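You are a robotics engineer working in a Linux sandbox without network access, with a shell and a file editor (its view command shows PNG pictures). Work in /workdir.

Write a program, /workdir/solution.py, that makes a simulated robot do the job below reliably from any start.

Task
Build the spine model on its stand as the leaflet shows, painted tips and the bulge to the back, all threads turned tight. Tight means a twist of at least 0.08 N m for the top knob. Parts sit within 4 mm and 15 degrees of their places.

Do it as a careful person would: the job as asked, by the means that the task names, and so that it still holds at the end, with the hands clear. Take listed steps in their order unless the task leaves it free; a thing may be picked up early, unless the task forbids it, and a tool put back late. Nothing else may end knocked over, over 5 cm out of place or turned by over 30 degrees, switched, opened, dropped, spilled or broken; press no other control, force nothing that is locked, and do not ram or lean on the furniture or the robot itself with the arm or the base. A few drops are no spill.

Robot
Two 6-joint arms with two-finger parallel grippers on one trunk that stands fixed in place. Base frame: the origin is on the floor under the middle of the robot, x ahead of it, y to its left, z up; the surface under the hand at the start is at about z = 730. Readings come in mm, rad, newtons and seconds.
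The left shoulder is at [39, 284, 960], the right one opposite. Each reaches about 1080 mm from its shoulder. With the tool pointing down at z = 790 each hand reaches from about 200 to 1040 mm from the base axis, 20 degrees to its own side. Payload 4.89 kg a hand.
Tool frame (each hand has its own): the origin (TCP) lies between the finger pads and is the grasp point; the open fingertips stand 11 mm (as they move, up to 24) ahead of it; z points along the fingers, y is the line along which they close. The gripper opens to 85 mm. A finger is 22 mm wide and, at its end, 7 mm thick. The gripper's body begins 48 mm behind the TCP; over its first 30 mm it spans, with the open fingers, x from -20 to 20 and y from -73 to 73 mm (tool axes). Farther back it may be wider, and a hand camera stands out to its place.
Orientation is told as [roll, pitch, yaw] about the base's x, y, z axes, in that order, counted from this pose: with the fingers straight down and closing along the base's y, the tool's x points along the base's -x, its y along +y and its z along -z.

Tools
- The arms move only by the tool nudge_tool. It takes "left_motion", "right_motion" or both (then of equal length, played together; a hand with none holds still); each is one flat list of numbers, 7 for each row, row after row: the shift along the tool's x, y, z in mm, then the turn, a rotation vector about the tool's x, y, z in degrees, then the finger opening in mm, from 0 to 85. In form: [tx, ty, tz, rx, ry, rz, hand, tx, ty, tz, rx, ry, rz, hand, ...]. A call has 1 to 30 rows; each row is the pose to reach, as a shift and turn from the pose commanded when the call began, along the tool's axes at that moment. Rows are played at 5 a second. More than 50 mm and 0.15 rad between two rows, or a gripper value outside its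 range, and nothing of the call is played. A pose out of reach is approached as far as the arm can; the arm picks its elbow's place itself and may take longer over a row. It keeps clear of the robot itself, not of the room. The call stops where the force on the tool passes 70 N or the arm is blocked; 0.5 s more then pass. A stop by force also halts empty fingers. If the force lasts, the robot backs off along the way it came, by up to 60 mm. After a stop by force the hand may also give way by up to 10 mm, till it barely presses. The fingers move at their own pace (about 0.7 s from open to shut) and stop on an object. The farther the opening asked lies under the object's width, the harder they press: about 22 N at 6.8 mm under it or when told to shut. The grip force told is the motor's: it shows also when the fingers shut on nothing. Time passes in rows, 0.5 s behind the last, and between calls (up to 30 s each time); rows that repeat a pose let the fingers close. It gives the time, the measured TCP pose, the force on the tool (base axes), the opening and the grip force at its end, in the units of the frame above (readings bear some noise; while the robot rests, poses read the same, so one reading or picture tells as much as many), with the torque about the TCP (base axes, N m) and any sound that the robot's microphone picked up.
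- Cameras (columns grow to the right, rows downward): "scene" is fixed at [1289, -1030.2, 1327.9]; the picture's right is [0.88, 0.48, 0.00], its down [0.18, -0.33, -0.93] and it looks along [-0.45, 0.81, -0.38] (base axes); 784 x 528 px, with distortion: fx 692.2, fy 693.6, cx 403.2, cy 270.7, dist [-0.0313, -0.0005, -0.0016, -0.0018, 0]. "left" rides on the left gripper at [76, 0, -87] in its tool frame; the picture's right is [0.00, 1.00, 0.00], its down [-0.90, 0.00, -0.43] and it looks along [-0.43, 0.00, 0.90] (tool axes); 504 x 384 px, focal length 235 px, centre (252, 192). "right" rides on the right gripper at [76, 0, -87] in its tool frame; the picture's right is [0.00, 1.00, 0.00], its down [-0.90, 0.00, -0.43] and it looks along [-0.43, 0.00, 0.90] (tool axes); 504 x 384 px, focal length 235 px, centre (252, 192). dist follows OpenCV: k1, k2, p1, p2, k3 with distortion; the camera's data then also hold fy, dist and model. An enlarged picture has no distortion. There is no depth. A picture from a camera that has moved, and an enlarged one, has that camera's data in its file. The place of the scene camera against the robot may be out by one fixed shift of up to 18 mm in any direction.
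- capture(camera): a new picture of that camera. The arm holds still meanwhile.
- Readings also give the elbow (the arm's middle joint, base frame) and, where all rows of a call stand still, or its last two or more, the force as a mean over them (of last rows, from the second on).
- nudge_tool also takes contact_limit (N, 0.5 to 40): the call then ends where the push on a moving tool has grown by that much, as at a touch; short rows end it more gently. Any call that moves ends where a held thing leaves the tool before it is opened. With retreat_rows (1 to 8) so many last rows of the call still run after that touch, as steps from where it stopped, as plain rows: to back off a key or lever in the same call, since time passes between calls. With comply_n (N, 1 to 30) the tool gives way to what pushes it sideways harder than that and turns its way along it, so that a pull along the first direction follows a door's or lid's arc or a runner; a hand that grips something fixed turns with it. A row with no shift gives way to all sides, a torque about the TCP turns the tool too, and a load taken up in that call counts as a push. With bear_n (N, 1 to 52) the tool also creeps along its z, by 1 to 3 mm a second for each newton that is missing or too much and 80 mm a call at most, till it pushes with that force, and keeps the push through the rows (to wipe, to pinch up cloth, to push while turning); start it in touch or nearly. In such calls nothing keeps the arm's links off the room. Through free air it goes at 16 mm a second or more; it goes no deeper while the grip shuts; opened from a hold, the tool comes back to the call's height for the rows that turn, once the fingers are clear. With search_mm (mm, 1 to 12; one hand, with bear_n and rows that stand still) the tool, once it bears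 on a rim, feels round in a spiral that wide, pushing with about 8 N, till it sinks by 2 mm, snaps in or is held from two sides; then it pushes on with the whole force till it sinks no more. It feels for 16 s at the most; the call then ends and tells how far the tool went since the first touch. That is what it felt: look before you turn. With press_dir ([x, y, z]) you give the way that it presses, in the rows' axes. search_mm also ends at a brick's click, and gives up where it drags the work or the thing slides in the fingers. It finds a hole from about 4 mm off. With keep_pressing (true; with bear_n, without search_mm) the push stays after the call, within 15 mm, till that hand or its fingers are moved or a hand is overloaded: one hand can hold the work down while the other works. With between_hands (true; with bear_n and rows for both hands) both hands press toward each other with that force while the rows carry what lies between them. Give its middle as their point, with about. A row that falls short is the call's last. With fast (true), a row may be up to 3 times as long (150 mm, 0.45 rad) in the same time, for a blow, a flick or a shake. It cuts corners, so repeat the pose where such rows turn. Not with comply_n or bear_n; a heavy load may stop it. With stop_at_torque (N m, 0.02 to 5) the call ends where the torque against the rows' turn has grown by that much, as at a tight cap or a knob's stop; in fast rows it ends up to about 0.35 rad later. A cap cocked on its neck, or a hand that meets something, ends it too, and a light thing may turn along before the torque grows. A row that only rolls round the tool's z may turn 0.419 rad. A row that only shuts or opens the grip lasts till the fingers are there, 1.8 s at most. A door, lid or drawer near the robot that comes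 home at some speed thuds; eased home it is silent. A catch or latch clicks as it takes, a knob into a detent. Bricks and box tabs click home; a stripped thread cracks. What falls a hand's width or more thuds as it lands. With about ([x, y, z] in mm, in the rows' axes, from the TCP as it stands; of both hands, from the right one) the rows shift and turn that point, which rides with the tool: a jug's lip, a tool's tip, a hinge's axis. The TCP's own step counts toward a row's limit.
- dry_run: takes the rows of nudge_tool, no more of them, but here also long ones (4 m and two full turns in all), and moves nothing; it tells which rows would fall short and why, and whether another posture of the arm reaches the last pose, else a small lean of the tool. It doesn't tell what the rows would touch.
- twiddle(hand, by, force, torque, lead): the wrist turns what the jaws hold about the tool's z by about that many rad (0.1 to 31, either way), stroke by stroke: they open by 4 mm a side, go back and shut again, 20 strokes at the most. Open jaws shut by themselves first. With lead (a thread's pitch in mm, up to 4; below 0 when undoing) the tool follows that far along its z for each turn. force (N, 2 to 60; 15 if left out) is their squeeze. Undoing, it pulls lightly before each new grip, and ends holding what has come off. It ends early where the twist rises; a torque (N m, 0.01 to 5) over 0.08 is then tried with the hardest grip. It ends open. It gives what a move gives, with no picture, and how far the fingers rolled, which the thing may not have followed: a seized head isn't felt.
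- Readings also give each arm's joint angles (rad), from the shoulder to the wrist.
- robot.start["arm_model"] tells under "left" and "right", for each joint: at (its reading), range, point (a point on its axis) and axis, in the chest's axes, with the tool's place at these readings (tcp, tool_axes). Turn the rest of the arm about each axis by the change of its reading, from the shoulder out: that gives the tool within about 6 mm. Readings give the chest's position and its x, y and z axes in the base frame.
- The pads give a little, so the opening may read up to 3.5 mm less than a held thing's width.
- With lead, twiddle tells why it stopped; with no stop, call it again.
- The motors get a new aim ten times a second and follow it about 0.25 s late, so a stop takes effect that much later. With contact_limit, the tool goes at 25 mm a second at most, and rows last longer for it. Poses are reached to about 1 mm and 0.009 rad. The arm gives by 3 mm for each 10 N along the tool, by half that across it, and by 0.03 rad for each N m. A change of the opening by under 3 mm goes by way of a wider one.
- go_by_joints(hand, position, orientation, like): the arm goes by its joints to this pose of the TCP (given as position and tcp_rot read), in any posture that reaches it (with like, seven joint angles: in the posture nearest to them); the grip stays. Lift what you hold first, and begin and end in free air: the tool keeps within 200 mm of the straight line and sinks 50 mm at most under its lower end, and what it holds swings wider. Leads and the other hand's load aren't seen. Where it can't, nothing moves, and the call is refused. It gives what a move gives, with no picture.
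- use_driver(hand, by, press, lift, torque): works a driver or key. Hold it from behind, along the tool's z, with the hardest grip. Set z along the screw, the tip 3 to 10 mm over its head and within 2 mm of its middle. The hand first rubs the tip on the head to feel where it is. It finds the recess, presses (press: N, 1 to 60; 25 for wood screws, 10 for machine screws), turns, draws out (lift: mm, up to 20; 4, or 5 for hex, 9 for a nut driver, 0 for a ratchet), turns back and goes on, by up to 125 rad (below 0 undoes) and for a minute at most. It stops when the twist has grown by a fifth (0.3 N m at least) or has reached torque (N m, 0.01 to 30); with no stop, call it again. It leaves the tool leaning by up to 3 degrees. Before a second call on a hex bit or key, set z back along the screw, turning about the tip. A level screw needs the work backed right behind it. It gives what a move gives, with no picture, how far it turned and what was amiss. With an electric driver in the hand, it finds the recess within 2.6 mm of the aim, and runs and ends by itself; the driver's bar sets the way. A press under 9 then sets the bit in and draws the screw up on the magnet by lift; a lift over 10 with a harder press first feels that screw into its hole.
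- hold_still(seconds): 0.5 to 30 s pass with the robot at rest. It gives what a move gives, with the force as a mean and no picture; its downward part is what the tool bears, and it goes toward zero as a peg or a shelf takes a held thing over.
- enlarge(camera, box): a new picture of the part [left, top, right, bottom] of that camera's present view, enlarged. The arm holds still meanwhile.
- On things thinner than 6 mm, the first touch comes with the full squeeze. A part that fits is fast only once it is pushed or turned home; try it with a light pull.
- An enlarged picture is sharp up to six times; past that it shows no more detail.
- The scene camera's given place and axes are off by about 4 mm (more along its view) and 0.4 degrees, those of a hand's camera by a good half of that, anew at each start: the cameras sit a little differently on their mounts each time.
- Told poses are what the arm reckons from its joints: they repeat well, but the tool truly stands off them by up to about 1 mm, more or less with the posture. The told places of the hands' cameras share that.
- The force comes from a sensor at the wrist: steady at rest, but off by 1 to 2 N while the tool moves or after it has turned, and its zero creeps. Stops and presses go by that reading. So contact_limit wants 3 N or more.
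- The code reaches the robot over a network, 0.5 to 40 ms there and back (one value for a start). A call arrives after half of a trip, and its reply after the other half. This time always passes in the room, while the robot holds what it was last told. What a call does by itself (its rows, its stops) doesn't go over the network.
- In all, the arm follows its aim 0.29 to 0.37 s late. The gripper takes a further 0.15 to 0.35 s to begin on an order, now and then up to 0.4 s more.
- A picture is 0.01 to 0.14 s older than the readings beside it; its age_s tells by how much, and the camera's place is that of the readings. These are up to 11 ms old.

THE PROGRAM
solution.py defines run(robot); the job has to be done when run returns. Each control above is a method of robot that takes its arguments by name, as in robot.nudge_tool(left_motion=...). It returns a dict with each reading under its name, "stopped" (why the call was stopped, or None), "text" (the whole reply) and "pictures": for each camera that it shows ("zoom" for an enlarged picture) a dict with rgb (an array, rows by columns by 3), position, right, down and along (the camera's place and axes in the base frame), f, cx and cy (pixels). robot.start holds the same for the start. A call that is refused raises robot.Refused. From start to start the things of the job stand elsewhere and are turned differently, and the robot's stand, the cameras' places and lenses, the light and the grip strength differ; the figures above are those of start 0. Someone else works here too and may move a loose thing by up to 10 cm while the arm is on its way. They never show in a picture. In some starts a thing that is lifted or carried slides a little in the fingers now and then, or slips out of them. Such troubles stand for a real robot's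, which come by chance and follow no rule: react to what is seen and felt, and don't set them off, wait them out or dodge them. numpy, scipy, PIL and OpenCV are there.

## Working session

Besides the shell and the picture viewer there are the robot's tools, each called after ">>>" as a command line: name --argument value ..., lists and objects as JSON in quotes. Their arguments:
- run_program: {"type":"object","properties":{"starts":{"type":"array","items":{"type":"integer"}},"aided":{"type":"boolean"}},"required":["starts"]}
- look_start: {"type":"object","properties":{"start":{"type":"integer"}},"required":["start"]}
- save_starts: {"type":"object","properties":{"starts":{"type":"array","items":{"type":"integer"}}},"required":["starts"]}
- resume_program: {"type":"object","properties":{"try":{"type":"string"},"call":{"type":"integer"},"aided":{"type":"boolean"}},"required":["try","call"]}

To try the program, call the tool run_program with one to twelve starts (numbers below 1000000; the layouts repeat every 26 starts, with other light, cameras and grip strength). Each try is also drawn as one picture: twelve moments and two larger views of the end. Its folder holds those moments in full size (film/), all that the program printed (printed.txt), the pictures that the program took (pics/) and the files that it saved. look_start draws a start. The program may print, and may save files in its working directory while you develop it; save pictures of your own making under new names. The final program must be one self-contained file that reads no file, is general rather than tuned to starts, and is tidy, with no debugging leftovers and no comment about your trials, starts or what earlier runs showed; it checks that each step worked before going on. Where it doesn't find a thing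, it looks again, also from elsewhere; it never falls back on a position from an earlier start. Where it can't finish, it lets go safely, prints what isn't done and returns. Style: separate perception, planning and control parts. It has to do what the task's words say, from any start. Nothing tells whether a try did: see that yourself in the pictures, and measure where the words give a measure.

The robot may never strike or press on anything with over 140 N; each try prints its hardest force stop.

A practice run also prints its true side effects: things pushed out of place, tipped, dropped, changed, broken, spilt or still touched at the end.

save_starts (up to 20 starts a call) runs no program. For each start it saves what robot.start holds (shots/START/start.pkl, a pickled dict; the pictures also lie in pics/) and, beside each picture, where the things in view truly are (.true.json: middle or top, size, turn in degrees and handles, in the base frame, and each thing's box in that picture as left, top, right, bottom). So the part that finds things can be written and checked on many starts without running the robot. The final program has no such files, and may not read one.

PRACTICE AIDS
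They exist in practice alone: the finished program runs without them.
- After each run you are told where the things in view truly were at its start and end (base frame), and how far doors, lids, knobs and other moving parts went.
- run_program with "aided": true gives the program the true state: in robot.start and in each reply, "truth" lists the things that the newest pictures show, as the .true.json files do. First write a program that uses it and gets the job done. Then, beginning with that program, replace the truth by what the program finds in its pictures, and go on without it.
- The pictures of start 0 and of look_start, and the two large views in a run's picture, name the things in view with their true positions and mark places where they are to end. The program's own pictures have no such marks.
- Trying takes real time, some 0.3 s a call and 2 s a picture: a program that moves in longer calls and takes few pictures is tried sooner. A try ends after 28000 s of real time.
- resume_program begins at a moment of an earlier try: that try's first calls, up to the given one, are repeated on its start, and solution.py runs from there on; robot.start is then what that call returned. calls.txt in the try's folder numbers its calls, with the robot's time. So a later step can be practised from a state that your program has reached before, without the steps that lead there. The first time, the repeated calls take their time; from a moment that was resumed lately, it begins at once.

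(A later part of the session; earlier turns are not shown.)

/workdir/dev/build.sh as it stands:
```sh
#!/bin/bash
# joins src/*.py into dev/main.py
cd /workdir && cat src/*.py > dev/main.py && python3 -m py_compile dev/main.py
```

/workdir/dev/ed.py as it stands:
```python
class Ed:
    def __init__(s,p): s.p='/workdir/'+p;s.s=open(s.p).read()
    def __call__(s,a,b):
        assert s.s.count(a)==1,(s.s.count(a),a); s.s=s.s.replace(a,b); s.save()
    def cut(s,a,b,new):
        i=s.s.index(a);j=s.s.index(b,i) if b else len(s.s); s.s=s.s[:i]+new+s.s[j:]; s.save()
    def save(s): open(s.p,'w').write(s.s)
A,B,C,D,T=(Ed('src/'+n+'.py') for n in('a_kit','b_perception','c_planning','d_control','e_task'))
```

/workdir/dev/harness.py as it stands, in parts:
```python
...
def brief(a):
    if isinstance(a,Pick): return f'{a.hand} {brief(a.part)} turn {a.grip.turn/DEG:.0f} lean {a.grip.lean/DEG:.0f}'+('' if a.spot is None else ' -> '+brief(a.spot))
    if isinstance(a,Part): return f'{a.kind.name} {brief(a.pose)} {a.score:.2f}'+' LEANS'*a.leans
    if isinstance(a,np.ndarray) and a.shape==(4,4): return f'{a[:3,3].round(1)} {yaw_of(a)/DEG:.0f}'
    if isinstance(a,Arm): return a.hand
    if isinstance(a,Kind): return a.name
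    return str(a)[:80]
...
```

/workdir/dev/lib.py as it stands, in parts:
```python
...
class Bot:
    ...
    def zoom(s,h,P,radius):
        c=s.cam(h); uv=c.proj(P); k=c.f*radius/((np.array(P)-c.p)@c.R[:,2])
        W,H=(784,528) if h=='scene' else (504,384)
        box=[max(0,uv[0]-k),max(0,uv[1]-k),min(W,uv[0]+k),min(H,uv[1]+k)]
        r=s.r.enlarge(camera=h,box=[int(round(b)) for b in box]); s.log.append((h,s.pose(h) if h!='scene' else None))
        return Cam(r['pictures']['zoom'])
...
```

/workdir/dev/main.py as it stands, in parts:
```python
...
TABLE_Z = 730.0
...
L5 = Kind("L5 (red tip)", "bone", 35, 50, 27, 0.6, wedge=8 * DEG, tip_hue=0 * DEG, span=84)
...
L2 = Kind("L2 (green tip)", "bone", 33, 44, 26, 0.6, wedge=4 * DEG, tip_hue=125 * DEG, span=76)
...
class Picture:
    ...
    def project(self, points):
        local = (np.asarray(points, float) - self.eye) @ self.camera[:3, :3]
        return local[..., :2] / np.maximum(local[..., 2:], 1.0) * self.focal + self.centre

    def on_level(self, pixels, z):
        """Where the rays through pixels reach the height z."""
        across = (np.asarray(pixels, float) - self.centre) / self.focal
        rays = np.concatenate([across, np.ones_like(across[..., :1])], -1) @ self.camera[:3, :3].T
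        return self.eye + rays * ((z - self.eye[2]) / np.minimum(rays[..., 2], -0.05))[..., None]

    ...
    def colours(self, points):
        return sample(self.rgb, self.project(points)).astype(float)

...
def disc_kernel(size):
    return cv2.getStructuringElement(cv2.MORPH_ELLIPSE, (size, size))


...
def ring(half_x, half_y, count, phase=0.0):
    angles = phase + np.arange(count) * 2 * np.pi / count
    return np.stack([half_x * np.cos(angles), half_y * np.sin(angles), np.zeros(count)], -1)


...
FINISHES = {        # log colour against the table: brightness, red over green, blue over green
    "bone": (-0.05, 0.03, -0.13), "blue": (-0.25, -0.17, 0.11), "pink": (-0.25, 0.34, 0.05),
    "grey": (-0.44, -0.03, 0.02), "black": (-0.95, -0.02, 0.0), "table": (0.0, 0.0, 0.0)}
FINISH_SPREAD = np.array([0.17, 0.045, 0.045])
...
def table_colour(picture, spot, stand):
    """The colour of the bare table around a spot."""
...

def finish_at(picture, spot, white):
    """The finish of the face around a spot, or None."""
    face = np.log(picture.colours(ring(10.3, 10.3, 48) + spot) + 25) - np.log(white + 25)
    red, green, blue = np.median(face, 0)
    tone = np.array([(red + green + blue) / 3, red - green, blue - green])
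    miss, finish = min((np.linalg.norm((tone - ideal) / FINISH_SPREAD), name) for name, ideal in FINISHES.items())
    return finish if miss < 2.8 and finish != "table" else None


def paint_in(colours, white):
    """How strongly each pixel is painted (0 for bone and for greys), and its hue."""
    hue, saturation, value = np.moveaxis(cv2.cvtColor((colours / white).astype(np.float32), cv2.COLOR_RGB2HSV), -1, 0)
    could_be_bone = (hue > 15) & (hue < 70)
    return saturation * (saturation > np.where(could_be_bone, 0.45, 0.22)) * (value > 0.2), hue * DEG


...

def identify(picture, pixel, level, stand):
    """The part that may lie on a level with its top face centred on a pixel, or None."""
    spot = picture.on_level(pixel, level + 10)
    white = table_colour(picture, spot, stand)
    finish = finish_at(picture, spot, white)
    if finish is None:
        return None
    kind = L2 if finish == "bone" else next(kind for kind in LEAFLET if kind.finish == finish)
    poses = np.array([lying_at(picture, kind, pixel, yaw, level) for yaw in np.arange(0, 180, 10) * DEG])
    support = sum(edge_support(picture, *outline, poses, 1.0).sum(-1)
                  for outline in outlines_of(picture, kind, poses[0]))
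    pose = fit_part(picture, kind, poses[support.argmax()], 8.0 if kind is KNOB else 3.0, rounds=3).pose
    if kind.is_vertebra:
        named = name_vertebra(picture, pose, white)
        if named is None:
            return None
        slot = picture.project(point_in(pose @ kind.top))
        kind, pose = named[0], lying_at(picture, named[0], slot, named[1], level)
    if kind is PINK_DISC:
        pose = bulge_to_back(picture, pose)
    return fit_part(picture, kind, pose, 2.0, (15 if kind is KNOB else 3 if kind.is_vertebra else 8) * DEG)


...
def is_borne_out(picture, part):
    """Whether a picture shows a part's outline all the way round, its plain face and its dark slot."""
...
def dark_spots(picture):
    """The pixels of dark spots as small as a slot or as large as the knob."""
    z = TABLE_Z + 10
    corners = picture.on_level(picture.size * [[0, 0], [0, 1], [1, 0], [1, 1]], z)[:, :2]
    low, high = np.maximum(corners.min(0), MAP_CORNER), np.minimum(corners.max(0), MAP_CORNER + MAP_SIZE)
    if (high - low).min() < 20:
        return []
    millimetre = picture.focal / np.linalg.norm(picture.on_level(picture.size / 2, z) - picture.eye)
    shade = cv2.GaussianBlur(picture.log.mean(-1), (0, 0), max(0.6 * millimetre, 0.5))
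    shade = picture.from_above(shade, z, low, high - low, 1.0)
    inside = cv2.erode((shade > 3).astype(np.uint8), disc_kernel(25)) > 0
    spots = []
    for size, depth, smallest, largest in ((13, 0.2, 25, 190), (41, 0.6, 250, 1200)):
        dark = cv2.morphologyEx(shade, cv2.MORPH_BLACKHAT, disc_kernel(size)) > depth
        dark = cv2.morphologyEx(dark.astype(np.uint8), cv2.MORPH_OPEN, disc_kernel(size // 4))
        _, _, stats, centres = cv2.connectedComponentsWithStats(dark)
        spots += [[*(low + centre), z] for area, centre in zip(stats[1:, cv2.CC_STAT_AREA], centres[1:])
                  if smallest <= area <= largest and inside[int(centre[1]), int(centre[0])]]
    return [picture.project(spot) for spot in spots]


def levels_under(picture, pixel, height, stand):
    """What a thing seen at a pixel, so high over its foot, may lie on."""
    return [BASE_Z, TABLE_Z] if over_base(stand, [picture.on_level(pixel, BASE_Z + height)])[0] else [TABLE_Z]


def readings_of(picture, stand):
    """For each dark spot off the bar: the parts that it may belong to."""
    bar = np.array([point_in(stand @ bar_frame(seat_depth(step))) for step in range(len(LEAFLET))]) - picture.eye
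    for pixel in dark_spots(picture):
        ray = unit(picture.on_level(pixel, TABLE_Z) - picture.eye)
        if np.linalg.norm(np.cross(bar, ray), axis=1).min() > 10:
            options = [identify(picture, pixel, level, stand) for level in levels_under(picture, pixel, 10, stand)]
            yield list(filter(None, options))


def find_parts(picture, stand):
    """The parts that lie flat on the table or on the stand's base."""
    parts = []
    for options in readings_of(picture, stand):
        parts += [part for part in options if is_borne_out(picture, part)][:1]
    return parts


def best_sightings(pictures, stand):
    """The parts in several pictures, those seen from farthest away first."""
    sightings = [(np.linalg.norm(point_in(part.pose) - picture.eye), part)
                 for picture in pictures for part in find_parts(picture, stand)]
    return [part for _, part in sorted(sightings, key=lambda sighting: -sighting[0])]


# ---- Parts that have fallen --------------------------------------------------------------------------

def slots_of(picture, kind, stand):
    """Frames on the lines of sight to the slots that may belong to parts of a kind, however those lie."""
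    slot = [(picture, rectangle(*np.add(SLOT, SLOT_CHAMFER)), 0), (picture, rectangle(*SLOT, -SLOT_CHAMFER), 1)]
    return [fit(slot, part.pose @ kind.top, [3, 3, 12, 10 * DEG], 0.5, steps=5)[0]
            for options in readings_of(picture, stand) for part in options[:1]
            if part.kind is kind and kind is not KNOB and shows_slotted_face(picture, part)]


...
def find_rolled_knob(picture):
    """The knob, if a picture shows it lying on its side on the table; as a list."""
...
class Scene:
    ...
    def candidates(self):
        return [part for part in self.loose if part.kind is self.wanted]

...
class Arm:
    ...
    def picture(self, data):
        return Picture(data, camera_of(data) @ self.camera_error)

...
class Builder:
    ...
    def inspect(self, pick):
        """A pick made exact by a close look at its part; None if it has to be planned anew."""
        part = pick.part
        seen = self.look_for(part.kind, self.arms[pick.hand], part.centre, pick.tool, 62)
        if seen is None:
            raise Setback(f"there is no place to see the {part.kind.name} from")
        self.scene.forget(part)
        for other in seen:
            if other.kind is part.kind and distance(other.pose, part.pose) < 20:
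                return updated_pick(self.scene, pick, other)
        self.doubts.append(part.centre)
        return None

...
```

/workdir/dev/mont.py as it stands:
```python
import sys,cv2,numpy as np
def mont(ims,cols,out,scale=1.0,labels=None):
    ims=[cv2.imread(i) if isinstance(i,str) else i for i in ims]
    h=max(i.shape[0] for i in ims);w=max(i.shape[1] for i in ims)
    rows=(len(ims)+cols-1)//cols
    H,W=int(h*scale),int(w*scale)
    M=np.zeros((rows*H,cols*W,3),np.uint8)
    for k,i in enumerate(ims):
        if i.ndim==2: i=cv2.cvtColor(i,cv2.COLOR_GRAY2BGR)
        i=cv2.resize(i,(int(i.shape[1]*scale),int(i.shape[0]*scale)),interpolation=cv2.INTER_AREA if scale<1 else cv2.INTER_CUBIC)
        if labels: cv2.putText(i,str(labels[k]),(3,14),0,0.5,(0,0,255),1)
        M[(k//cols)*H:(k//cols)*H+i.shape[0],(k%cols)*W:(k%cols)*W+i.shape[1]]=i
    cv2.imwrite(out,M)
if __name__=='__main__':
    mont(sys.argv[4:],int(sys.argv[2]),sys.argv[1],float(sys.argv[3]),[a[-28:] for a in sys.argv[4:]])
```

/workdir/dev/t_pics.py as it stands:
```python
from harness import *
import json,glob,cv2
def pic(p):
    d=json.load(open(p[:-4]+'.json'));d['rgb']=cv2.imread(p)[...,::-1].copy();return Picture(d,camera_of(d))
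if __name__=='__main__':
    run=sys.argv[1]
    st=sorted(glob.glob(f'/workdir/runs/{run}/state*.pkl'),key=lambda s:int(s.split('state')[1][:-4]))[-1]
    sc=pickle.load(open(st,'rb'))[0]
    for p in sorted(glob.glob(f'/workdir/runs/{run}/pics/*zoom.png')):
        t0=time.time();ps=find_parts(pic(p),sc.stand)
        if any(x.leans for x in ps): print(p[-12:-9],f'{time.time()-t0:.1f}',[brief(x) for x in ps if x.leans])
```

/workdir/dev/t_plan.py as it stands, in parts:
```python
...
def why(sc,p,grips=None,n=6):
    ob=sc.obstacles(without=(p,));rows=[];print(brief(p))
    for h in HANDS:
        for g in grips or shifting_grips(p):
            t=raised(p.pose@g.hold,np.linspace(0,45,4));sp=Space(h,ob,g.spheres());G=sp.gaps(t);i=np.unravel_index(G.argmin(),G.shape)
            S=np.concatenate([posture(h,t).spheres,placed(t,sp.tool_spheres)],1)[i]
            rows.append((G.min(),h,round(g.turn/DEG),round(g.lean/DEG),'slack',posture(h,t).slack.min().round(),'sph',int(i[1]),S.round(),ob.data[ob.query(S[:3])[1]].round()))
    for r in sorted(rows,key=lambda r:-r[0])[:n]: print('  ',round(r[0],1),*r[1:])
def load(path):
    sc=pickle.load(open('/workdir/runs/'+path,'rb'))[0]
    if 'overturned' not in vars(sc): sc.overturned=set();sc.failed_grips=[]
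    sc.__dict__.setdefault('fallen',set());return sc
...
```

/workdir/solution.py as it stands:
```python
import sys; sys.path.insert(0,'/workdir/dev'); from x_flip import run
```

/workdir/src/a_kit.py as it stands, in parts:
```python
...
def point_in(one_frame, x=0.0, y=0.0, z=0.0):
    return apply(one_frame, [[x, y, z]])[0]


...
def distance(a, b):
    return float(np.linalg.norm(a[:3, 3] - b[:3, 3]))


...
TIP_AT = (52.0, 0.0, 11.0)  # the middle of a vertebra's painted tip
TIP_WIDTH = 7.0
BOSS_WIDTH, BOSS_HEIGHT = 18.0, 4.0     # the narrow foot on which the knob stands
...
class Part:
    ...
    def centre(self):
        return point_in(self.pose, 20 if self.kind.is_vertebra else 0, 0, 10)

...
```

```bash
cd /workdir; grep -E '^\[|^!!|saw|HEARD' runs/023_start1/log.txt | sed -E "s/'(blue|grey|pink|L[0-9]|T1[12])[^']*',? ?//g" | cut -c1-150 | head -24; ls runs/023_start1/pics | grep png | tr '\n' ' '; cd dev; python3 mont.py ../view/m.png 4 0.6 $(ls ../runs/023_start1/pics/*zoom.png | head -8)
```

```text
[2 t=0] look_around [ 675. -105.  730.]
    saw ['knob [614.9 -94.6 743.5] -180 0.55']
[5 t=400] inspect left knob [614.9 -94.6 743.5] -180 0.55 turn 90 lean 0 -> [677.5 -70.1 743.5] 80
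    saw ['knob [614.3 -94.9 743.5] 180 0.57']
[8 t=411] take left knob [614.3 -94.9 743.5] 180 0.57 turn 90 lean 0 -> [677.5 -70.1 743.5] 80
[13 t=420] set_down [677.5 -70.1 743.5] 80
[19 t=433] inspect right knob [677.5 -70.1 743.5] 80 0.00 turn 0 lean 45 -> [ 725.7 -155.   730. ] 120
    saw []
[24 t=448] look_around [675.73 -80.   743.5 ]
    saw []
[27 t=451] look_around [675.73 -55.   730.  ]
    saw []
[30 t=459] look_around [ 675.73 -205.    730.  ]
    saw ['knob [677.1 -71.7 743.5] 81 0.69']
[33 t=467] inspect right knob [677.1 -71.7 743.5] 81 0.69 turn 0 lean 45 -> [ 725.7 -155.   730. ] 120
    saw []
[36 t=475] look_around [675.45 -81.58 743.5 ]
    saw []
[39 t=478] look_around [675.73 -55.   730.  ]
    saw ['knob [676.7 -70.7 743.5] 80 0.63']
[42 t=485] inspect right knob [676.7 -70.7 743.5] 80 0.63 turn 0 lean 45 -> [ 725.7 -155.   730. ] 120
    saw []
[45 t=495] look_around [675.05 -80.52 743.5 ]
    saw []
331_zoom.png 332_left.png 333_right.png 336_zoom.png 339_zoom.png 357_zoom.png 360_zoom.png 363_zoom.png 367_zoom.png 370_zoom.png 373_zoom.png 376_zoom.png 380_zoom.png 383_zoom.png 386_zoom.png 389_zoom.png 393_zoom.png 396_zoom.png 399_zoom.png 402_zoom.png 406_zoom.png 409_zoom.png 412_zoom.png 415_zoom.png 419_zoom.png 422_zoom.png 425_zoom.png 428_zoom.png 431_zoom.png 435_zoom.png 438_zoom.png 441_zoom.png 444_zoom.png 447_zoom.png 451_zoom.png 454_zoom.png 457_zoom.png 460_zoom.png 463_zoom.png 467_zoom.png 470_zoom.png 473_zoom.png 476_zoom.png 479_zoom.png 
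```

View /workdir/view/m.png

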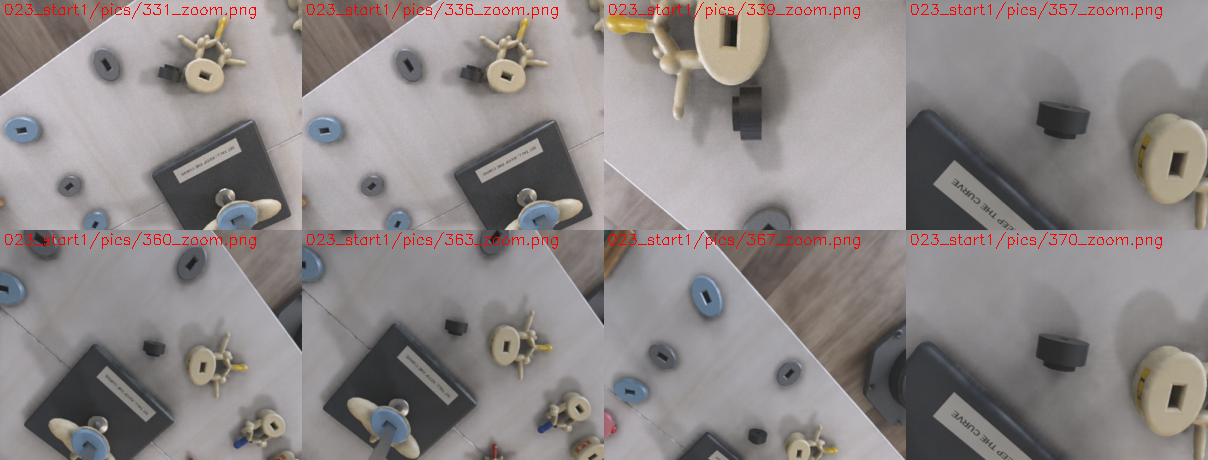

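```bash
cd /workdir/dev && cat > t_x.py <<'E'
from t_pics import *
for n in (339,357,360,363,367):
    p=pic(f'/workdir/runs/023_start1/pics/{n}_zoom.png');c=np.array([622,-95,743.] if n==339 else [677,-77,743.])
    inner=np.log(p.colours(ring(3,3,12)+c)+25).mean();outer=np.log(p.colours(ring(21,21,12)+c)+25).mean(1)
    print(n,(outer-inner).round(2),[p.on_level(x,743).round() for x in dark_spots(p) if np.linalg.norm(p.on_level(x,743)-c)<15],[brief(x) for x in find_rolled_knob(p)])
E
python3 t_x.py; cat t_perc.py; ls ../runs/00[79]*/*.pkl ../runs/019_start0/pics | head -30 | tr '\n' ' '
```

```text
339 [0.83 0.59 0.47 0.76 0.93 0.53 0.73 0.84 0.89 0.78 0.76 0.9 ] [array([621., -82., 743.]), array([621., -91., 743.])] ['knob [612.3 -93.5 743.5] -180 0.61']
357 [0.78 0.62 0.65 0.67 0.75 0.79 0.82 0.87 0.79 0.77 0.8  0.85] [] []
360 [0.77 0.63 0.64 0.67 0.74 0.77 0.77 0.82 0.78 0.79 0.79 0.83] [] []
363 [0.8  0.66 0.66 0.69 0.75 0.8  0.81 0.86 0.82 0.79 0.8  0.84] [] []
367 [0.68 0.58 0.58 0.64 0.71 0.74 0.78 0.75 0.71 0.7  0.73 0.77] [array([676., -81., 743.])] ['knob [675.6 -70.4 743.5] 80 0.70']
import sys,pickle,time; sys.path.insert(0,'/workdir/dev')
from main import *
np.set_printoptions(precision=2,suppress=True,linewidth=170)
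def cam_of(d): return frame_of(np.array([d['right'],d['down'],d['along']],float).T,d['position'])
MOUNT=frame_of(np.array([[0,1,0],[-.902,0,-.431],[-.431,0,.902]]).T,[76,0,-87.5])
def load(s):
    D=pickle.load(open(f'/workdir/runs/009_start{s}/D.pkl','rb')); P={}
    for h in HANDS:
        cs=[]
        for k in range(3):
            pads=[(f,Picture(D[h,k,'finger',f][0],inverse(D[h,k,'finger',f][1])@cam_of(D[h,k,'finger',f][0]))) for f in(-1,1)]
            cs.append(mount_correction(pads)); mount=pads[0][1].camera
        P[h,'cal']=cs
        for key,d in D.items():
            if key[0]==h and 'finger' not in key:
                P[key]=Picture(d,cam_of(d)@inverse(mount)@cs[0]@mount)
    return D,P
if __name__=='__main__':
  for s in map(int,sys.argv[1:]):
    t=time.time();D,P=load(s);print('start',s,time.time()-t)
    for h in HANDS: print(h,[c[:3,3] for c in P[h,'cal']])
    t=time.time();S=rough_stand([P[h,k,2] for h in HANDS for k in range(4)]);print('stand',None if S is None else (S[:3,3],yaw_of(S)/DEG),time.time()-t)
    tr=D['truth']
    t=time.time()
    found=[(key,p) for key in P if 'tile' in key for p in find_parts(P[key])]
    print('time',time.time()-t)
    found.sort(key=lambda a:(a[1].kind.name,round(a[1].pose[0,3]/20)))
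    for key,p in found: print(key[0][0],key[1],key[3],p.kind.name,p.pose[:2,3],round(yaw_of(p.pose)/DEG),round(p.score,2))
    print(tr if isinstance(tr,str) else tr[0])
../runs/007_start13/D.pkl ../runs/007_start16/D.pkl ../runs/007_start25/D.pkl ../runs/009_start10/D.pkl ../runs/009_start29/D.pkl ../runs/009_start39/D.pkl ../runs/009_start48/D.pkl  ../runs/019_start0/pics: 000_left.json 000_left.png 000_right.json 000_right.png 000_scene.json 000_scene.png 001_left.json 001_left.png 002_right.json 002_right.png 012_left.json 012_left.png 014_left.json 014_left.png 016_left.json 016_left.png 017_zoom.json 017_zoom.png 018_zoom.json 018_zoom.png 019_zoom.json 
```

```bash
cd /workdir/dev && cat > /tmp/e7.py <<'E'
from ed import *
B.cut("def finish_at(","def paint_in(",'''def finishes_at(picture, spot, white):
    """The finishes that the face around a spot may have, the likeliest first."""
    face = np.log(picture.colours(ring(10.3, 10.3, 48) + spot) + 25) - np.log(white + 25)
    red, green, blue = np.median(face, 0)
    tone = np.array([(red + green + blue) / 3, red - green, blue - green])
    misses = {name: np.linalg.norm((tone - ideal) / FINISH_SPREAD) for name, ideal in FINISHES.items()}
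    return [name for name in sorted(misses, key=misses.get) if misses[name] < min(3.2, misses["table"])]


''')
B.cut("def identify(","    kind = L2 if finish",'''def identify(picture, pixel, level, finish, white):
    """The part of a finish that may lie on a level with its top face centred on a pixel, or None."""
''')
B('''            options = [identify(picture, pixel, level, stand) for level in levels_under(picture, pixel, 10, stand)]
            yield list(filter(None, options))
''','''            spot = picture.on_level(pixel, TABLE_Z + 10)
            white = table_colour(picture, spot, stand)
            guesses = itertools.product(finishes_at(picture, spot, white), levels_under(picture, pixel, 10, stand))
            yield filter(None, (identify(picture, pixel, level, finish, white) for finish, level in guesses))
''')
B("        parts += [part for part in options if is_borne_out(picture, part)][:1]\n","        parts += itertools.islice((part for part in options if is_borne_out(picture, part)), 1)\n")
B("for part in options[:1]\n","for part in itertools.islice(options, 1)\n")
B.cut("    for size, depth, smallest, largest in","    return [picture.project(spot) for spot in spots]",'''    for size, depth, smallest, largest in ((13, 0.2, 25, 190), (41, 0.6, 250, 1200), (41, 0.4, 250, 1200)):
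        dark = cv2.morphologyEx(shade, cv2.MORPH_BLACKHAT, disc_kernel(size)) > depth
        dark = cv2.morphologyEx(dark.astype(np.uint8), cv2.MORPH_OPEN, disc_kernel(size // 4))
        _, _, stats, centres = cv2.connectedComponentsWithStats(dark)
        new = [np.append(low + centre, z) for area, centre in zip(stats[1:, cv2.CC_STAT_AREA], centres[1:])
               if smallest <= area <= largest and inside[int(centre[1]), int(centre[0])]]
        spots += [spot for spot in new if all(np.linalg.norm(spot - other) > 4 for other in spots)]
''')
E
PYTHONPATH=. python3 /tmp/e7.py; bash build.sh; python3 t_x.py | cut -c60-; cat > t_cnt.py <<'E'
# counts of sightings in the survey tiles of runs
from t_pics import *
for run in sys.argv[1:]:
    st=sorted(glob.glob(f'/workdir/runs/{run}/state*.pkl'),key=lambda s:int(s.split('state')[1][:-4]))
    sc=[x for x in (pickle.load(open(s,'rb'))[0] for s in st[:3]) if x.stand is not None][0]
    t0=time.time();groups=[]
    for p in sorted(glob.glob(f'/workdir/runs/{run}/pics/*zoom.png'))[:32]:
        P=pic(p)
        if P.focal>800: continue
        for x in find_parts(P,sc.stand):
            g=[g for g in groups if distance(g[0].pose,x.pose)<15]
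            g[0].append(x) if g else groups.append([x])
    print(run,len(groups),f'{time.time()-t0:.0f}s',sorted('/'.join(sorted({x.kind.name[:4] for x in g}))+f':{len(g)}' for g in groups))
E
python3 t_cnt.py 019_start{0,1,3,13,14}
```

```text
 0.9 ] [array([621., -82., 743.]), array([621., -91., 743.])] ['knob [612.3 -93.5 743.5] -180 0.61']
 0.85] [array([676., -77., 743.])] ['knob [676.1 -70.2 743.5] 79 0.61']
 0.83] [array([675., -78., 743.])] ['knob [675.2 -70.8 743.5] 80 0.64']
 0.84] [array([675., -78., 743.])] ['knob [675.2 -70.8 743.5] 80 0.64']
 0.77] [array([676., -81., 743.])] ['knob [675.6 -70.4 743.5] 80 0.70']
019_start0 16 28s ['L1 (:2', 'L2 (:2', 'L3 (:3', 'L4 (:2', 'L5 (:3', 'T11 :3', 'T12 :2', 'blue:3', 'blue:4', 'blue:4', 'blue:6', 'grey:2', 'grey:3', 'grey:4', 'knob:4', 'pink:4']
019_start1 17 26s ['L1 (:4', 'L2 (:3', 'L3 (:2', 'L4 (:5', 'L5 (:1', 'L5 (:3', 'T11 :2', 'T12 :4', 'blue:3', 'blue:4', 'blue:4', 'blue:6', 'grey:3', 'grey:4', 'grey:4', 'knob:3', 'pink:4']
019_start3 16 24s ['L1 (:4', 'L2 (:4', 'L3 (:4', 'L4 (:4', 'L5 (:2', 'T11 :3', 'T12 :2', 'blue:2', 'blue:3', 'blue:4', 'blue:4', 'grey:3', 'grey:4', 'grey:7', 'knob:3', 'pink:3']
019_start13 16 28s ['L1 (:4', 'L2 (:2', 'L3 (:4', 'L4 (:2', 'L5 (:6', 'T11 :3', 'T12 :2', 'blue:2', 'blue:2', 'blue:3', 'blue:7', 'grey:3', 'grey:4', 'grey:5', 'knob:5', 'pink:3']
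019_start14 16 22s ['L1 (:5', 'L2 (:3', 'L3 (:2', 'L4 (:3', 'L5 (:2', 'T11 :2', 'T12 :3', 'blue:4', 'blue:5', 'blue:6', 'blue:7', 'grey:2', 'grey:4', 'grey:6', 'knob:4', 'pink:3']
```

```bash
cd /workdir/dev && cat > t_x.py <<'E'
from t_pics import *
from t_parts import crop,sheet
sc=pickle.load(open('/workdir/runs/019_start1/state119.pkl','rb'))[0];ims=[]
for p in sorted(glob.glob(f'/workdir/runs/019_start1/pics/*zoom.png'))[:32]:
    P=pic(p)
    if P.focal>800: continue
    for x in find_parts(P,sc.stand):
        if x.kind is L5: print(p[-12:],brief(x))
E
python3 t_x.py; grep -m3 "set_down" ../runs/019_start1/log.txt
```

```text
028_zoom.png L5 (red tip) [637.1 130.  730. ] -120 0.38
028_zoom.png L5 (red tip) [613.4 146.6 730. ] -91 0.58
029_zoom.png L5 (red tip) [613.4 146.8 730. ] -91 0.58
073_zoom.png L5 (red tip) [614.3 154.  730. ] -86 0.51
[160 t=226] set_down [650.7 145.  730. ] 60
[263 t=470] set_down [ 875.7 -155.   730. ] 40
[332 t=626] set_down [ 975.7 -180.   730. ] 80
```

>>> resume_program --try "021_start1" --call 290

```text
start 1: the program ran to its end; ended at 1139 s after 362 calls; force stops 0; side effects: none; picture: runs/024_start1/film.png
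truly, at the start (base frame, mm): large disc middle [736.0, -260.0, 735.0], turned -67.0 degrees; red marked vertebra middle [616.0, 126.0, 745.0], turned -179.0 degrees; bulging disc middle [902.0, -91.0, 735.0], turned 60.0 degrees; orange marked vertebra middle [461.0, 112.0, 745.0], turned 45.0 degrees; large disc middle [964.0, -224.0, 735.0], turned 156.0 degrees; yellow marked vertebra middle [594.0, -56.0, 744.0], turned 86.0 degrees; large disc middle [851.0, -144.0, 735.0], turned 167.0 degrees; green marked vertebra middle [809.0, 365.0, 744.0], turned -74.0 degrees; large disc middle [729.0, -116.0, 735.0], turned 144.0 degrees; teal marked vertebra middle [730.0, 277.0, 743.0], turned 150.0 degrees; small disc middle [800.0, -191.0, 734.0], turned -35.0 degrees; blue marked vertebra middle [526.0, 39.0, 742.0], turned -49.0 degrees; small disc middle [633.0, -169.0, 734.0], turned -132.0 degrees; purple marked vertebra middle [564.0, 241.0, 741.0], turned 155.0 degrees; small disc middle [951.0, -37.0, 734.0], turned 21.0 degrees; top knob middle [838.0, -73.0, 737.0], turned 125.0 degrees
truly, at the end (base frame, mm): large disc middle [736.0, -260.0, 735.0], turned -67.0 degrees; red marked vertebra middle [729.0, 268.0, 745.0], turned -109.0 degrees; bulging disc middle [902.0, -91.0, 735.0], turned 60.0 degrees; orange marked vertebra middle [461.0, 112.0, 745.0], turned 45.0 degrees; large disc middle [964.0, -224.0, 735.0], turned 156.0 degrees; yellow marked vertebra middle [593.0, -56.0, 744.0], turned 86.0 degrees; large disc middle [851.0, -144.0, 735.0], turned 167.0 degrees; green marked vertebra middle [802.0, 442.0, 744.0], turned -58.0 degrees; large disc middle [749.0, 19.0, 819.0], turned 135.0 degrees; teal marked vertebra middle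 [703.0, 171.0, 743.0], turned -50.0 degrees; small disc middle [800.0, -191.0, 734.0], turned -35.0 degrees; blue marked vertebra middle [1002.0, -127.0, 742.0], turned -49.0 degrees; small disc middle [633.0, -169.0, 734.0], turned -132.0 degrees; purple marked vertebra middle [603.0, 96.0, 741.0], turned -50.0 degrees; small disc middle [951.0, -37.0, 734.0], turned 21.0 degrees; top knob middle [775.0, -127.0, 737.0], turned 146.0 degrees
50 holds upright knob
56 knob attempts 3
117 holds upright knob
123 knob attempts 4
182 holds upright T11 (purple tip)
188 T11 (purple tip) attempts 5
228 Setback: a part slipped out of the right hand.
257 holds upright T12 (blue tip)
264 T12 (blue tip) attempts 5
309 holds upright L1 (teal tip)
315 L1 (teal tip) attempts 4
323 tip L5 (red tip) 8.3 [706.9 276.8 730. ] -20
L5 (red tip) [705.9 275.5 730. ] -18 0.58
340 tip L2 (green tip) 8.8 [785.4 407.1 730. ] 40
342 Setback: a part slipped out of the left hand.
352 tip T11 (purple tip) 8.3 [585.4  82.1 730. ] 40
T11 (purple tip) [584.7  81.7 730. ] 39 0.59
```

```bash
cd /workdir/dev && cat > /tmp/e8.py <<'E'
from ed import *
A("TIP_WIDTH = 7.0","TIP_WIDTH = 8.5")
B('''    """The parts that lie flat on the table or on the stand's base."""''','''    """The parts that lie flat on the table or on the stand's base, the surest last."""''')
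B('''is_borne_out(picture, part)), 1)
    return parts
''','''is_borne_out(picture, part)), 1)
    return sorted(parts, key=lambda part: part.score)
''')
B.cut("def best_sightings(","# ---- Parts that have fallen",'''def best_sightings(pictures, stand):
    """The parts in several pictures, the surest and nearest sightings last."""
    sightings = [(part.score - np.linalg.norm(point_in(part.pose) - picture.eye) / 1000, part)
                 for picture in pictures for part in find_parts(picture, stand)]
    return [part for _, part in sorted(sightings, key=lambda sighting: sighting[0])]


''')
T("        for other in seen:\n","        for other in reversed(seen):\n")
E
PYTHONPATH=. python3 /tmp/e8.py; bash build.sh; cd ..; echo "import sys; sys.path.insert(0,'/workdir/dev'); from harness import run" > solution.py
```

```text
(no output)
```

>>> run_program --starts '[14,16,11,19,25,23]'

```text
start 14: the program ran to its end; ended at 1691 s after 869 calls; force stops 0; side effects: none; picture: runs/025_start14/film.png
truly, at the start (base frame, mm): large disc middle [781.0, 21.0, 735.0], turned 175.0 degrees; red marked vertebra middle [406.0, -7.0, 745.0], turned 118.0 degrees; bulging disc middle [696.0, 59.0, 735.0], turned -5.0 degrees; orange marked vertebra middle [286.0, -153.0, 745.0], turned 12.0 degrees; large disc middle [895.0, -21.0, 735.0], turned -88.0 degrees; yellow marked vertebra middle [592.0, -164.0, 744.0], turned -102.0 degrees; large disc middle [707.0, 134.0, 735.0], turned -103.0 degrees; green marked vertebra middle [313.0, 173.0, 744.0], turned 157.0 degrees; large disc middle [512.0, 144.0, 735.0], turned -176.0 degrees; teal marked vertebra middle [429.0, 126.0, 743.0], turned 0.0 degrees; small disc middle [803.0,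 -218.0, 734.0], turned -143.0 degrees; blue marked vertebra middle [398.0, -193.0, 742.0], turned 113.0 degrees; small disc middle [708.0, -57.0, 734.0], turned -175.0 degrees; purple marked vertebra middle [274.0, -13.0, 741.0], turned -22.0 degrees; small disc middle [596.0, 138.0, 734.0], turned -147.0 degrees; top knob middle [810.0, 80.0, 737.0], turned -35.0 degrees
truly, at the end (base frame, mm): large disc middle [565.0, -7.0, 819.0], turned 180.0 degrees; red marked vertebra middle [566.0, 9.0, 844.0], turned 0.0 degrees; bulging disc middle [565.0, -13.0, 855.0], turned -1.0 degrees; orange marked vertebra middle [566.0, 4.0, 877.0], turned 0.0 degrees; large disc middle [565.0, -19.0, 891.0], turned 0.0 degrees; yellow marked vertebra middle [566.0, 4.0, 911.0], turned 0.0 degrees; large disc middle [566.0, -12.0, 964.0], turned -179.0 degrees; green marked vertebra middle [565.0, 8.0, 945.0], turned 2.0 degrees; large disc middle [565.0, -17.0, 928.0], turned 174.0 degrees; teal marked vertebra middle [565.0, 14.0, 977.0], turned 1.0 degrees; small disc middle [566.0, -5.0, 1028.0], turned 0.0 degrees; blue marked vertebra middle [565.0, 18.0, 1010.0], turned 0.0 degrees; small disc middle [565.0, -8.0, 997.0], turned -180.0 degrees; purple marked vertebra middle [564.0, 20.0, 1041.0], turned 2.0 degrees; small disc middle [565.0, -3.0, 1057.0], turned -179.0 degrees; top knob middle [565.0, -3.0, 1070.0], turned -55.0 degrees
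129 Setback: the fingers did not close on the L5 (red tip).
328 Setback: a part slipped out of the left hand.
465 Setback: a part slipped out of the right hand.
619 Setback: a part slipped out of the left hand.
668 Setback: a part slipped out of the right hand.
868 The spine model is built and its knob is tight.

start 16: the program ran to its end; ended at 1448 s after 682 calls; force stops 0; side effects: none; picture: runs/025_start16/film.png
truly, at the start (base frame, mm): large disc middle [786.0, -154.0, 735.0], turned 95.0 degrees; red marked vertebra middle [463.0, -38.0, 745.0], turned 74.0 degrees; bulging disc middle [911.0, 31.0, 735.0], turned 157.0 degrees; orange marked vertebra middle [338.0, -136.0, 745.0], turned -4.0 degrees; large disc middle [733.0, -34.0, 735.0], turned 96.0 degrees; yellow marked vertebra middle [670.0, -133.0, 744.0], turned 94.0 degrees; large disc middle [746.0, 134.0, 735.0], turned -160.0 degrees; green marked vertebra middle [336.0, 164.0, 744.0], turned 1.0 degrees; large disc middle [673.0, 183.0, 735.0], turned -171.0 degrees; teal marked vertebra middle [455.0, 112.0, 743.0], turned 156.0 degrees; small disc middle [989.0, -7.0, 734.0], turned 157.0 degrees; blue marked vertebra middle [532.0, -150.0, 742.0], turned -101.0 degrees; small disc middle [569.0, 177.0, 734.0], turned 152.0 degrees; purple marked vertebra middle [340.0, 62.0, 741.0], turned -9.0 degrees; small disc middle [851.0, 183.0, 734.0], turned -157.0 degrees; top knob middle [802.0, -34.0, 737.0], turned 156.0 degrees
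truly, at the end (base frame, mm): large disc middle [614.0, 31.0, 891.0], turned 179.0 degrees; red marked vertebra middle [614.0, 59.0, 844.0], turned 0.0 degrees; bulging disc middle [614.0, 37.0, 855.0], turned 1.0 degrees; orange marked vertebra middle [614.0, 54.0, 877.0], turned 0.0 degrees; large disc middle [614.0, 33.0, 928.0], turned 179.0 degrees; yellow marked vertebra middle [614.0, 54.0, 911.0], turned 0.0 degrees; large disc middle [614.0, 43.0, 819.0], turned -178.0 degrees; green marked vertebra middle [614.0, 58.0, 945.0], turned 0.0 degrees; large disc middle [614.0, 37.0, 964.0], turned 180.0 degrees; teal marked vertebra middle [614.0, 64.0, 977.0], turned 0.0 degrees; small disc middle [614.0, 47.0, 1057.0], turned 174.0 degrees; blue marked vertebra middle [617.0, 67.0, 1010.0], turned -5.0 degrees; small disc middle [614.0, 46.0, 1028.0], turned 180.0 degrees; purple marked vertebra middle [614.0, 70.0, 1041.0], turned 0.0 degrees; small disc middle [614.0, 43.0, 997.0], turned 180.0 degrees; top knob middle [615.0, 47.0, 1070.0], turned 154.0 degrees
475 Setback: a part slipped out of the left hand.
506 Setback: a part slipped out of the right hand.
681 The spine model is built and its knob is tight.

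start 11: the program ran to its end; ended at 1283 s after 631 calls; force stops 0; side effects: none; picture: runs/025_start11/film.png
truly, at the start (base frame, mm): large disc middle [1032.0, -127.0, 735.0], turned -34.0 degrees; red marked vertebra middle [552.0, 0.0, 745.0], turned -63.0 degrees; bulging disc middle [879.0, -291.0, 735.0], turned -55.0 degrees; orange marked vertebra middle [370.0, 13.0, 745.0], turned -175.0 degrees; large disc middle [646.0, -207.0, 735.0], turned 36.0 degrees; yellow marked vertebra middle [589.0, -135.0, 744.0], turned -114.0 degrees; large disc middle [800.0, -308.0, 735.0], turned -101.0 degrees; green marked vertebra middle [673.0, 258.0, 744.0], turned 46.0 degrees; large disc middle [1063.0, -211.0, 735.0], turned -54.0 degrees; teal marked vertebra middle [657.0, 127.0, 743.0], turned -115.0 degrees; small disc middle [864.0, -110.0, 734.0], turned -73.0 degrees; blue marked vertebra middle [472.0, -58.0, 742.0], turned -142.0 degrees; small disc middle [879.0, 81.0, 734.0], turned 63.0 degrees; purple marked vertebra middle [472.0, 83.0, 741.0], turned -64.0 degrees; small disc middle [971.0, -91.0, 734.0], turned -92.0 degrees; top knob middle [940.0, -146.0, 737.0], turned 69.0 degrees
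truly, at the end (base frame, mm): large disc middle [742.0, -57.0, 928.0], turned -45.0 degrees; red marked vertebra middle [759.0, -40.0, 844.0], turned -45.0 degrees; bulging disc middle [744.0, -55.0, 855.0], turned -45.0 degrees; orange marked vertebra middle [756.0, -43.0, 877.0], turned -45.0 degrees; large disc middle [741.0, -59.0, 892.0], turned -45.0 degrees; yellow marked vertebra middle [756.0, -43.0, 911.0], turned -46.0 degrees; large disc middle [749.0, -51.0, 819.0], turned -45.0 degrees; green marked vertebra middle [758.0, -41.0, 945.0], turned -46.0 degrees; large disc middle [745.0, -55.0, 964.0], turned 135.0 degrees; teal marked vertebra middle [762.0, -37.0, 977.0], turned -46.0 degrees; small disc middle [750.0, -48.0, 1028.0], turned -45.0 degrees; blue marked vertebra middle [765.0, -33.0, 1010.0], turned -45.0 degrees; small disc middle [747.0, -51.0, 997.0], turned 134.0 degrees; purple marked vertebra middle [768.0, -32.0, 1041.0], turned -46.0 degrees; small disc middle [752.0, -48.0, 1057.0], turned -45.0 degrees; top knob middle [751.0, -48.0, 1070.0], turned 146.0 degrees
193 Setback: the fingers met something on their way to the L4 (orange tip).
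341 Setback: a part slipped out of the right hand.
630 The spine model is built and its knob is tight.

start 19: the program ran to its end; ended at 1437 s after 671 calls; force stops 0; side effects: none; picture: runs/025_start19/film.png
truly, at the start (base frame, mm): large disc middle [970.0, 19.0, 735.0], turned 159.0 degrees; red marked vertebra middle [456.0, -46.0, 745.0], turned 0.0 degrees; bulging disc middle [816.0, 191.0, 735.0], turned -123.0 degrees; orange marked vertebra middle [319.0, -183.0, 745.0], turned -107.0 degrees; large disc middle [770.0, -24.0, 735.0], turned 173.0 degrees; yellow marked vertebra middle [664.0, -127.0, 744.0], turned 144.0 degrees; large disc middle [768.0, 65.0, 735.0], turned -116.0 degrees; green marked vertebra middle [341.0, 218.0, 744.0], turned -34.0 degrees; large disc middle [947.0, 167.0, 735.0], turned 8.0 degrees; teal marked vertebra middle [465.0, 142.0, 743.0], turned 39.0 degrees; small disc middle [663.0, 190.0, 734.0], turned 35.0 degrees; blue marked vertebra middle [451.0, -143.0, 742.0], turned 65.0 degrees; small disc middle [746.0, 144.0, 734.0], turned -122.0 degrees; purple marked vertebra middle [328.0, 0.0, 741.0], turned 157.0 degrees; small disc middle [879.0, -52.0, 734.0], turned -77.0 degrees; top knob middle [812.0, -96.0, 737.0], turned -97.0 degrees
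truly, at the end (base frame, mm): large disc middle [615.0, 33.0, 928.0], turned 179.0 degrees; red marked vertebra middle [615.0, 59.0, 844.0], turned 0.0 degrees; bulging disc middle [615.0, 37.0, 855.0], turned -1.0 degrees; orange marked vertebra middle [614.0, 55.0, 877.0], turned 0.0 degrees; large disc middle [615.0, 42.0, 819.0], turned 180.0 degrees; yellow marked vertebra middle [616.0, 54.0, 911.0], turned -1.0 degrees; large disc middle [615.0, 31.0, 891.0], turned 179.0 degrees; green marked vertebra middle [615.0, 59.0, 944.0], turned -1.0 degrees; large disc middle [615.0, 37.0, 964.0], turned -1.0 degrees; teal marked vertebra middle [614.0, 63.0, 977.0], turned 1.0 degrees; small disc middle [616.0, 47.0, 1057.0], turned 0.0 degrees; blue marked vertebra middle [616.0, 68.0, 1010.0], turned -1.0 degrees; small disc middle [615.0, 43.0, 997.0], turned -180.0 degrees; purple marked vertebra middle [615.0, 70.0, 1041.0], turned -1.0 degrees; small disc middle [615.0, 47.0, 1028.0], turned 0.0 degrees; top knob middle [615.0, 47.0, 1070.0], turned -122.0 degrees
670 The spine model is built and its knob is tight.

start 25: the program ran to its end; ended at 596 s after 374 calls; force stops 0; side effects: none; picture: runs/025_start25/film.png
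truly, at the start (base frame, mm): large disc middle [1076.0, -181.0, 735.0], turned 173.0 degrees; red marked vertebra middle [642.0, 76.0, 745.0], turned -123.0 degrees; bulging disc middle [970.0, -144.0, 735.0], turned 177.0 degrees; orange marked vertebra middle [435.0, 40.0, 745.0], turned -53.0 degrees; large disc middle [734.0, -280.0, 735.0], turned 163.0 degrees; yellow marked vertebra middle [572.0, -144.0, 744.0], turned -37.0 degrees; large disc middle [670.0, -182.0, 735.0], turned -58.0 degrees; green marked vertebra middle [607.0, 229.0, 744.0], turned -135.0 degrees; large disc middle [901.0, -74.0, 735.0], turned 137.0 degrees; teal marked vertebra middle [714.0, 173.0, 743.0], turned -164.0 degrees; small disc middle [845.0, -131.0, 734.0], turned -101.0 degrees; blue marked vertebra middle [536.0, -42.0, 742.0], turned -43.0 degrees; small disc middle [914.0, -190.0, 734.0], turned -22.0 degrees; purple marked vertebra middle [493.0, 155.0, 741.0], turned 179.0 degrees; small disc middle [956.0, -286.0, 734.0], turned 129.0 degrees; top knob middle [820.0, 94.0, 737.0], turned 164.0 degrees
truly, at the end (base frame, mm): large disc middle [1076.0, -181.0, 735.0], turned 173.0 degrees; red marked vertebra middle [759.0, -40.0, 844.0], turned -45.0 degrees; bulging disc middle [744.0, -55.0, 855.0], turned -43.0 degrees; orange marked vertebra middle [757.0, -44.0, 877.0], turned -48.0 degrees; large disc middle [742.0, -58.0, 928.0], turned 129.0 degrees; yellow marked vertebra middle [757.0, -43.0, 911.0], turned -45.0 degrees; large disc middle [741.0, -59.0, 892.0], turned -45.0 degrees; green marked vertebra middle [760.0, -42.0, 945.0], turned -49.0 degrees; large disc middle [747.0, -51.0, 819.0], turned 136.0 degrees; teal marked vertebra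 middle [714.0, 173.0, 743.0], turned -164.0 degrees; small disc middle [845.0, -131.0, 734.0], turned -101.0 degrees; blue marked vertebra middle [536.0, -42.0, 742.0], turned -43.0 degrees; small disc middle [914.0, -190.0, 734.0], turned -22.0 degrees; purple marked vertebra middle [493.0, 155.0, 741.0], turned 179.0 degrees; small disc middle [956.0, -286.0, 734.0], turned 129.0 degrees; top knob middle [820.0, 94.0, 737.0], turned 164.0 degrees
374 Not finished: the blue disc cannot be reached. Still to do: blue disc, L1 (teal tip), grey disc, T12 (blue tip), grey disc, T11 (purple tip), grey disc, knob.

start 23: the program ran to its end; ended at 1273 s after 622 calls; force stops 0; side effects: none; picture: runs/025_start23/film.png
truly, at the start (base frame, mm): large disc middle [800.0, -98.0, 735.0], turned 150.0 degrees; red marked vertebra middle [626.0, 148.0, 745.0], turned -49.0 degrees; bulging disc middle [726.0, -149.0, 735.0], turned -103.0 degrees; orange marked vertebra middle [427.0, 124.0, 745.0], turned 149.0 degrees; large disc middle [932.0, -134.0, 735.0], turned -141.0 degrees; yellow marked vertebra middle [610.0, -50.0, 744.0], turned -19.0 degrees; large disc middle [883.0, -71.0, 735.0], turned 97.0 degrees; green marked vertebra middle [775.0, 338.0, 744.0], turned -57.0 degrees; large disc middle [1007.0, -115.0, 735.0], turned 142.0 degrees; teal marked vertebra middle [680.0, 253.0, 743.0], turned 159.0 degrees; small disc middle [910.0, 142.0, 734.0], turned 15.0 degrees; blue marked vertebra middle [534.0, 43.0, 742.0], turned 43.0 degrees; small disc middle [816.0, 233.0, 734.0], turned -41.0 degrees; purple marked vertebra middle [512.0, 203.0, 741.0], turned -31.0 degrees; small disc middle [858.0, -219.0, 734.0],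 turned 10.0 degrees; top knob middle [1002.0, 26.0, 737.0], turned 115.0 degrees
truly, at the end (base frame, mm): large disc middle [783.0, 55.0, 819.0], turned 135.0 degrees; red marked vertebra middle [794.0, 67.0, 844.0], turned -45.0 degrees; bulging disc middle [780.0, 51.0, 855.0], turned -46.0 degrees; orange marked vertebra middle [792.0, 63.0, 877.0], turned -45.0 degrees; large disc middle [777.0, 49.0, 928.0], turned 135.0 degrees; yellow marked vertebra middle [792.0, 63.0, 911.0], turned -45.0 degrees; large disc middle [776.0, 47.0, 892.0], turned 143.0 degrees; green marked vertebra middle [794.0, 66.0, 945.0], turned -45.0 degrees; large disc middle [780.0, 52.0, 964.0], turned 134.0 degrees; teal marked vertebra middle [798.0, 70.0, 977.0], turned -45.0 degrees; small disc middle [787.0, 59.0, 1057.0], turned -45.0 degrees; blue marked vertebra middle [802.0, 72.0, 1010.0], turned -46.0 degrees; small disc middle [786.0, 57.0, 1028.0], turned -46.0 degrees; purple marked vertebra middle [803.0, 74.0, 1041.0], turned -45.0 degrees; small disc middle [783.0, 55.0, 997.0], turned 133.0 degrees; top knob middle [786.0, 58.0, 1070.0], turned -152.0 degrees
621 The spine model is built and its knob is tight.
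```

```bash
cd /workdir/dev; cat > t_x.py <<'E'
from t_plan import *
import glob
s=sorted(glob.glob('/workdir/runs/025_start25/state*.pkl'),key=lambda s:int(s.split('state')[1][:-4]))[-1]
sc=load(s[14:]);print(s)
for p in sc.candidates(): why(sc,p,n=8)
import matplotlib
E
python3 t_x.py 2>&1 | grep -v -E "Trace|File|import|Module"; cd ..; for r in 025_start{14,16,11}; do echo == $r; grep -E -B1 -A14 'Setback' runs/$r/log.txt | grep -E -B1 'Setback|saw' | grep -v -E "enlarge|^--" | sed -E 's/^ *//; s/(\] \[[^]]*\]) \[[^]]*\]/\1/; s/the commanded.*//' | cut -c1-170; done
```

```text
/workdir/runs/025_start25/state284.pkl
blue disc [1078.8 -180.7  730. ] 83 0.57
   -15.9 right 270 48 slack 9.0 sph 10 [ 843. -301.  844.   68.] [ 866. -348.  840.]
   -28.1 right 300 40 slack 8.0 sph 10 [ 857. -382.  879.   68.] [ 850. -382.  840.]
   -28.1 right 120 -40 slack 8.0 sph 10 [ 857. -382.  879.   68.] [ 850. -382.  840.]
   -60.0 right 300 48 slack 21.0 sph 10 [ 840. -391.  845.   68.] [ 846. -388.  840.]
   -inf left 0 0 slack -268.0 sph 0 [237. 190. 968.  75.] [165. 187. 800.]
   -inf left 180 0 slack -268.0 sph 0 [237. 190. 968.  75.] [165. 187. 800.]
   -inf left 30 0 slack -268.0 sph 0 [237. 190. 968.  75.] [165. 187. 800.]
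   -inf left 210 0 slack -268.0 sph 0 [237. 190. 968.  75.] [165. 187. 800.]
== 025_start14
129 nudge l 5 {} [427.9, 3.9, 797.0] [-0.1, 0.2, -1.1] 64.4  
!! Setback: the fingers did not close on the L5 (red tip).
saw ['L1 (teal tip) [430.1 101.9 730. ] 91 0.55', 'L5 (red tip) [428.  -62.8 730. ] -142 0.59']
saw ['L5 (red tip) [427.6 -63.2 730. ] -142 0.47']
328 nudge l 5 {} [326.2, 202.2, 805.3] [0.0, -0.1, -0.8] 34.3  
!! Setback: a part slipped out of the left hand.
saw ['L1 (teal tip) [430.  101.8 730. ] 89 0.50', 'L2 (green tip) [313.5 237.5 730. ] -63 0.57']
saw ['L2 (green tip) [313.1 238.5 730. ] -61 0.46']
465 nudge r 5 {} [393.2, -133.1, 805.2] [0.1, -0.1, -0.5] 30.4 stopped in row 5 (right hand): the held thing left the tool; 
!! Setback: a part slipped out of the right hand.
saw ['T11 (purple tip) [266.4 -37.6 730. ] 67 0.56', 'T12 (blue tip) [ 392.5 -129.5  730. ] 106 0.58']
saw ['T12 (blue tip) [ 393.5 -126.7  730. ] 108 0.44']
619 nudge l 2 {} [393.3, -123.2, 800.1] [-0.3, 0.0, -0.1] 30.4 stopped in row 2 (left hand): the held thing left the tool; 
!! Setback: a part slipped out of the left hand.
saw ['T12 (blue tip) [ 429.  -147.5  730. ] 148 0.55']
saw ['T12 (blue tip) [ 428.2 -148.4  730. ] 150 0.49']
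668 nudge r 5 {} [360.7, -47.9, 799.0] [-0.8, 0.5, -0.2] 28.4  
!! Setback: a part slipped out of the right hand.
saw ['T11 (purple tip) [328.5 -73.7 730. ] 40 0.58']
saw ['T11 (purple tip) [329.5 -71.4 730. ] 39 0.46']
== 025_start16
475 nudge l 13 {} [490.9, 64.2, 957.2] [1.0, 0.8, -0.4] 27.3 stopped in row 8 (left hand): the held thing left the tool; 
!! Setback: a part slipped out of the left hand.
saw ['grey disc [449.1  87.6 730. ] 57 0.49', 'T11 (purple tip) [334.9  37.3 730. ] 79 0.51']
saw ['grey disc [451.2  88.9 730. ] 55 0.49']
506 nudge r 5 {} [334.3, 31.7, 805.1] [0.4, -0.7, -0.7] 28.1 stopped in row 5 (right hand): the held thing left the tool; 
!! Setback: a part slipped out of the right hand.
saw ['T11 (purple tip) [335.2  37.5 730. ] 83 0.57']
saw ['T11 (purple tip) [335.4  37.1 730. ] 83 0.45']
== 025_start11
193 nudge l 3 {} [366.3, 43.9, 799.4] [0.4, 0.4, -0.4] 62.4  
!! Setback: the fingers met something on their way to the L4 (orange tip).
saw ['L4 (orange tip) [405.7  53.5 730. ] -77 0.57', 'T12 (blue tip) [456.7 -40.8 730. ] -52 0.59', 'T11 (purple tip) [449.8  71.7 730. ] 25 0.61']
saw ['L4 (orange tip) [406.2  53.9 730. ] -79 0.53']
341 nudge r 5 {} [1058.6, -212.5, 785.1] [0.2, -0.5, -1.3] 30.3 stopped in row 5 (right hand): the held thing left the tool; 
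!! Setback: a part slipped out of the right hand.
saw ['grey disc [970.  -91.4 730. ] -0 0.49', 'blue disc [1012.  -200.7  730. ] 21 0.55']
saw ['blue disc [1013.1 -200.2  730. ] 22 0.51']
```

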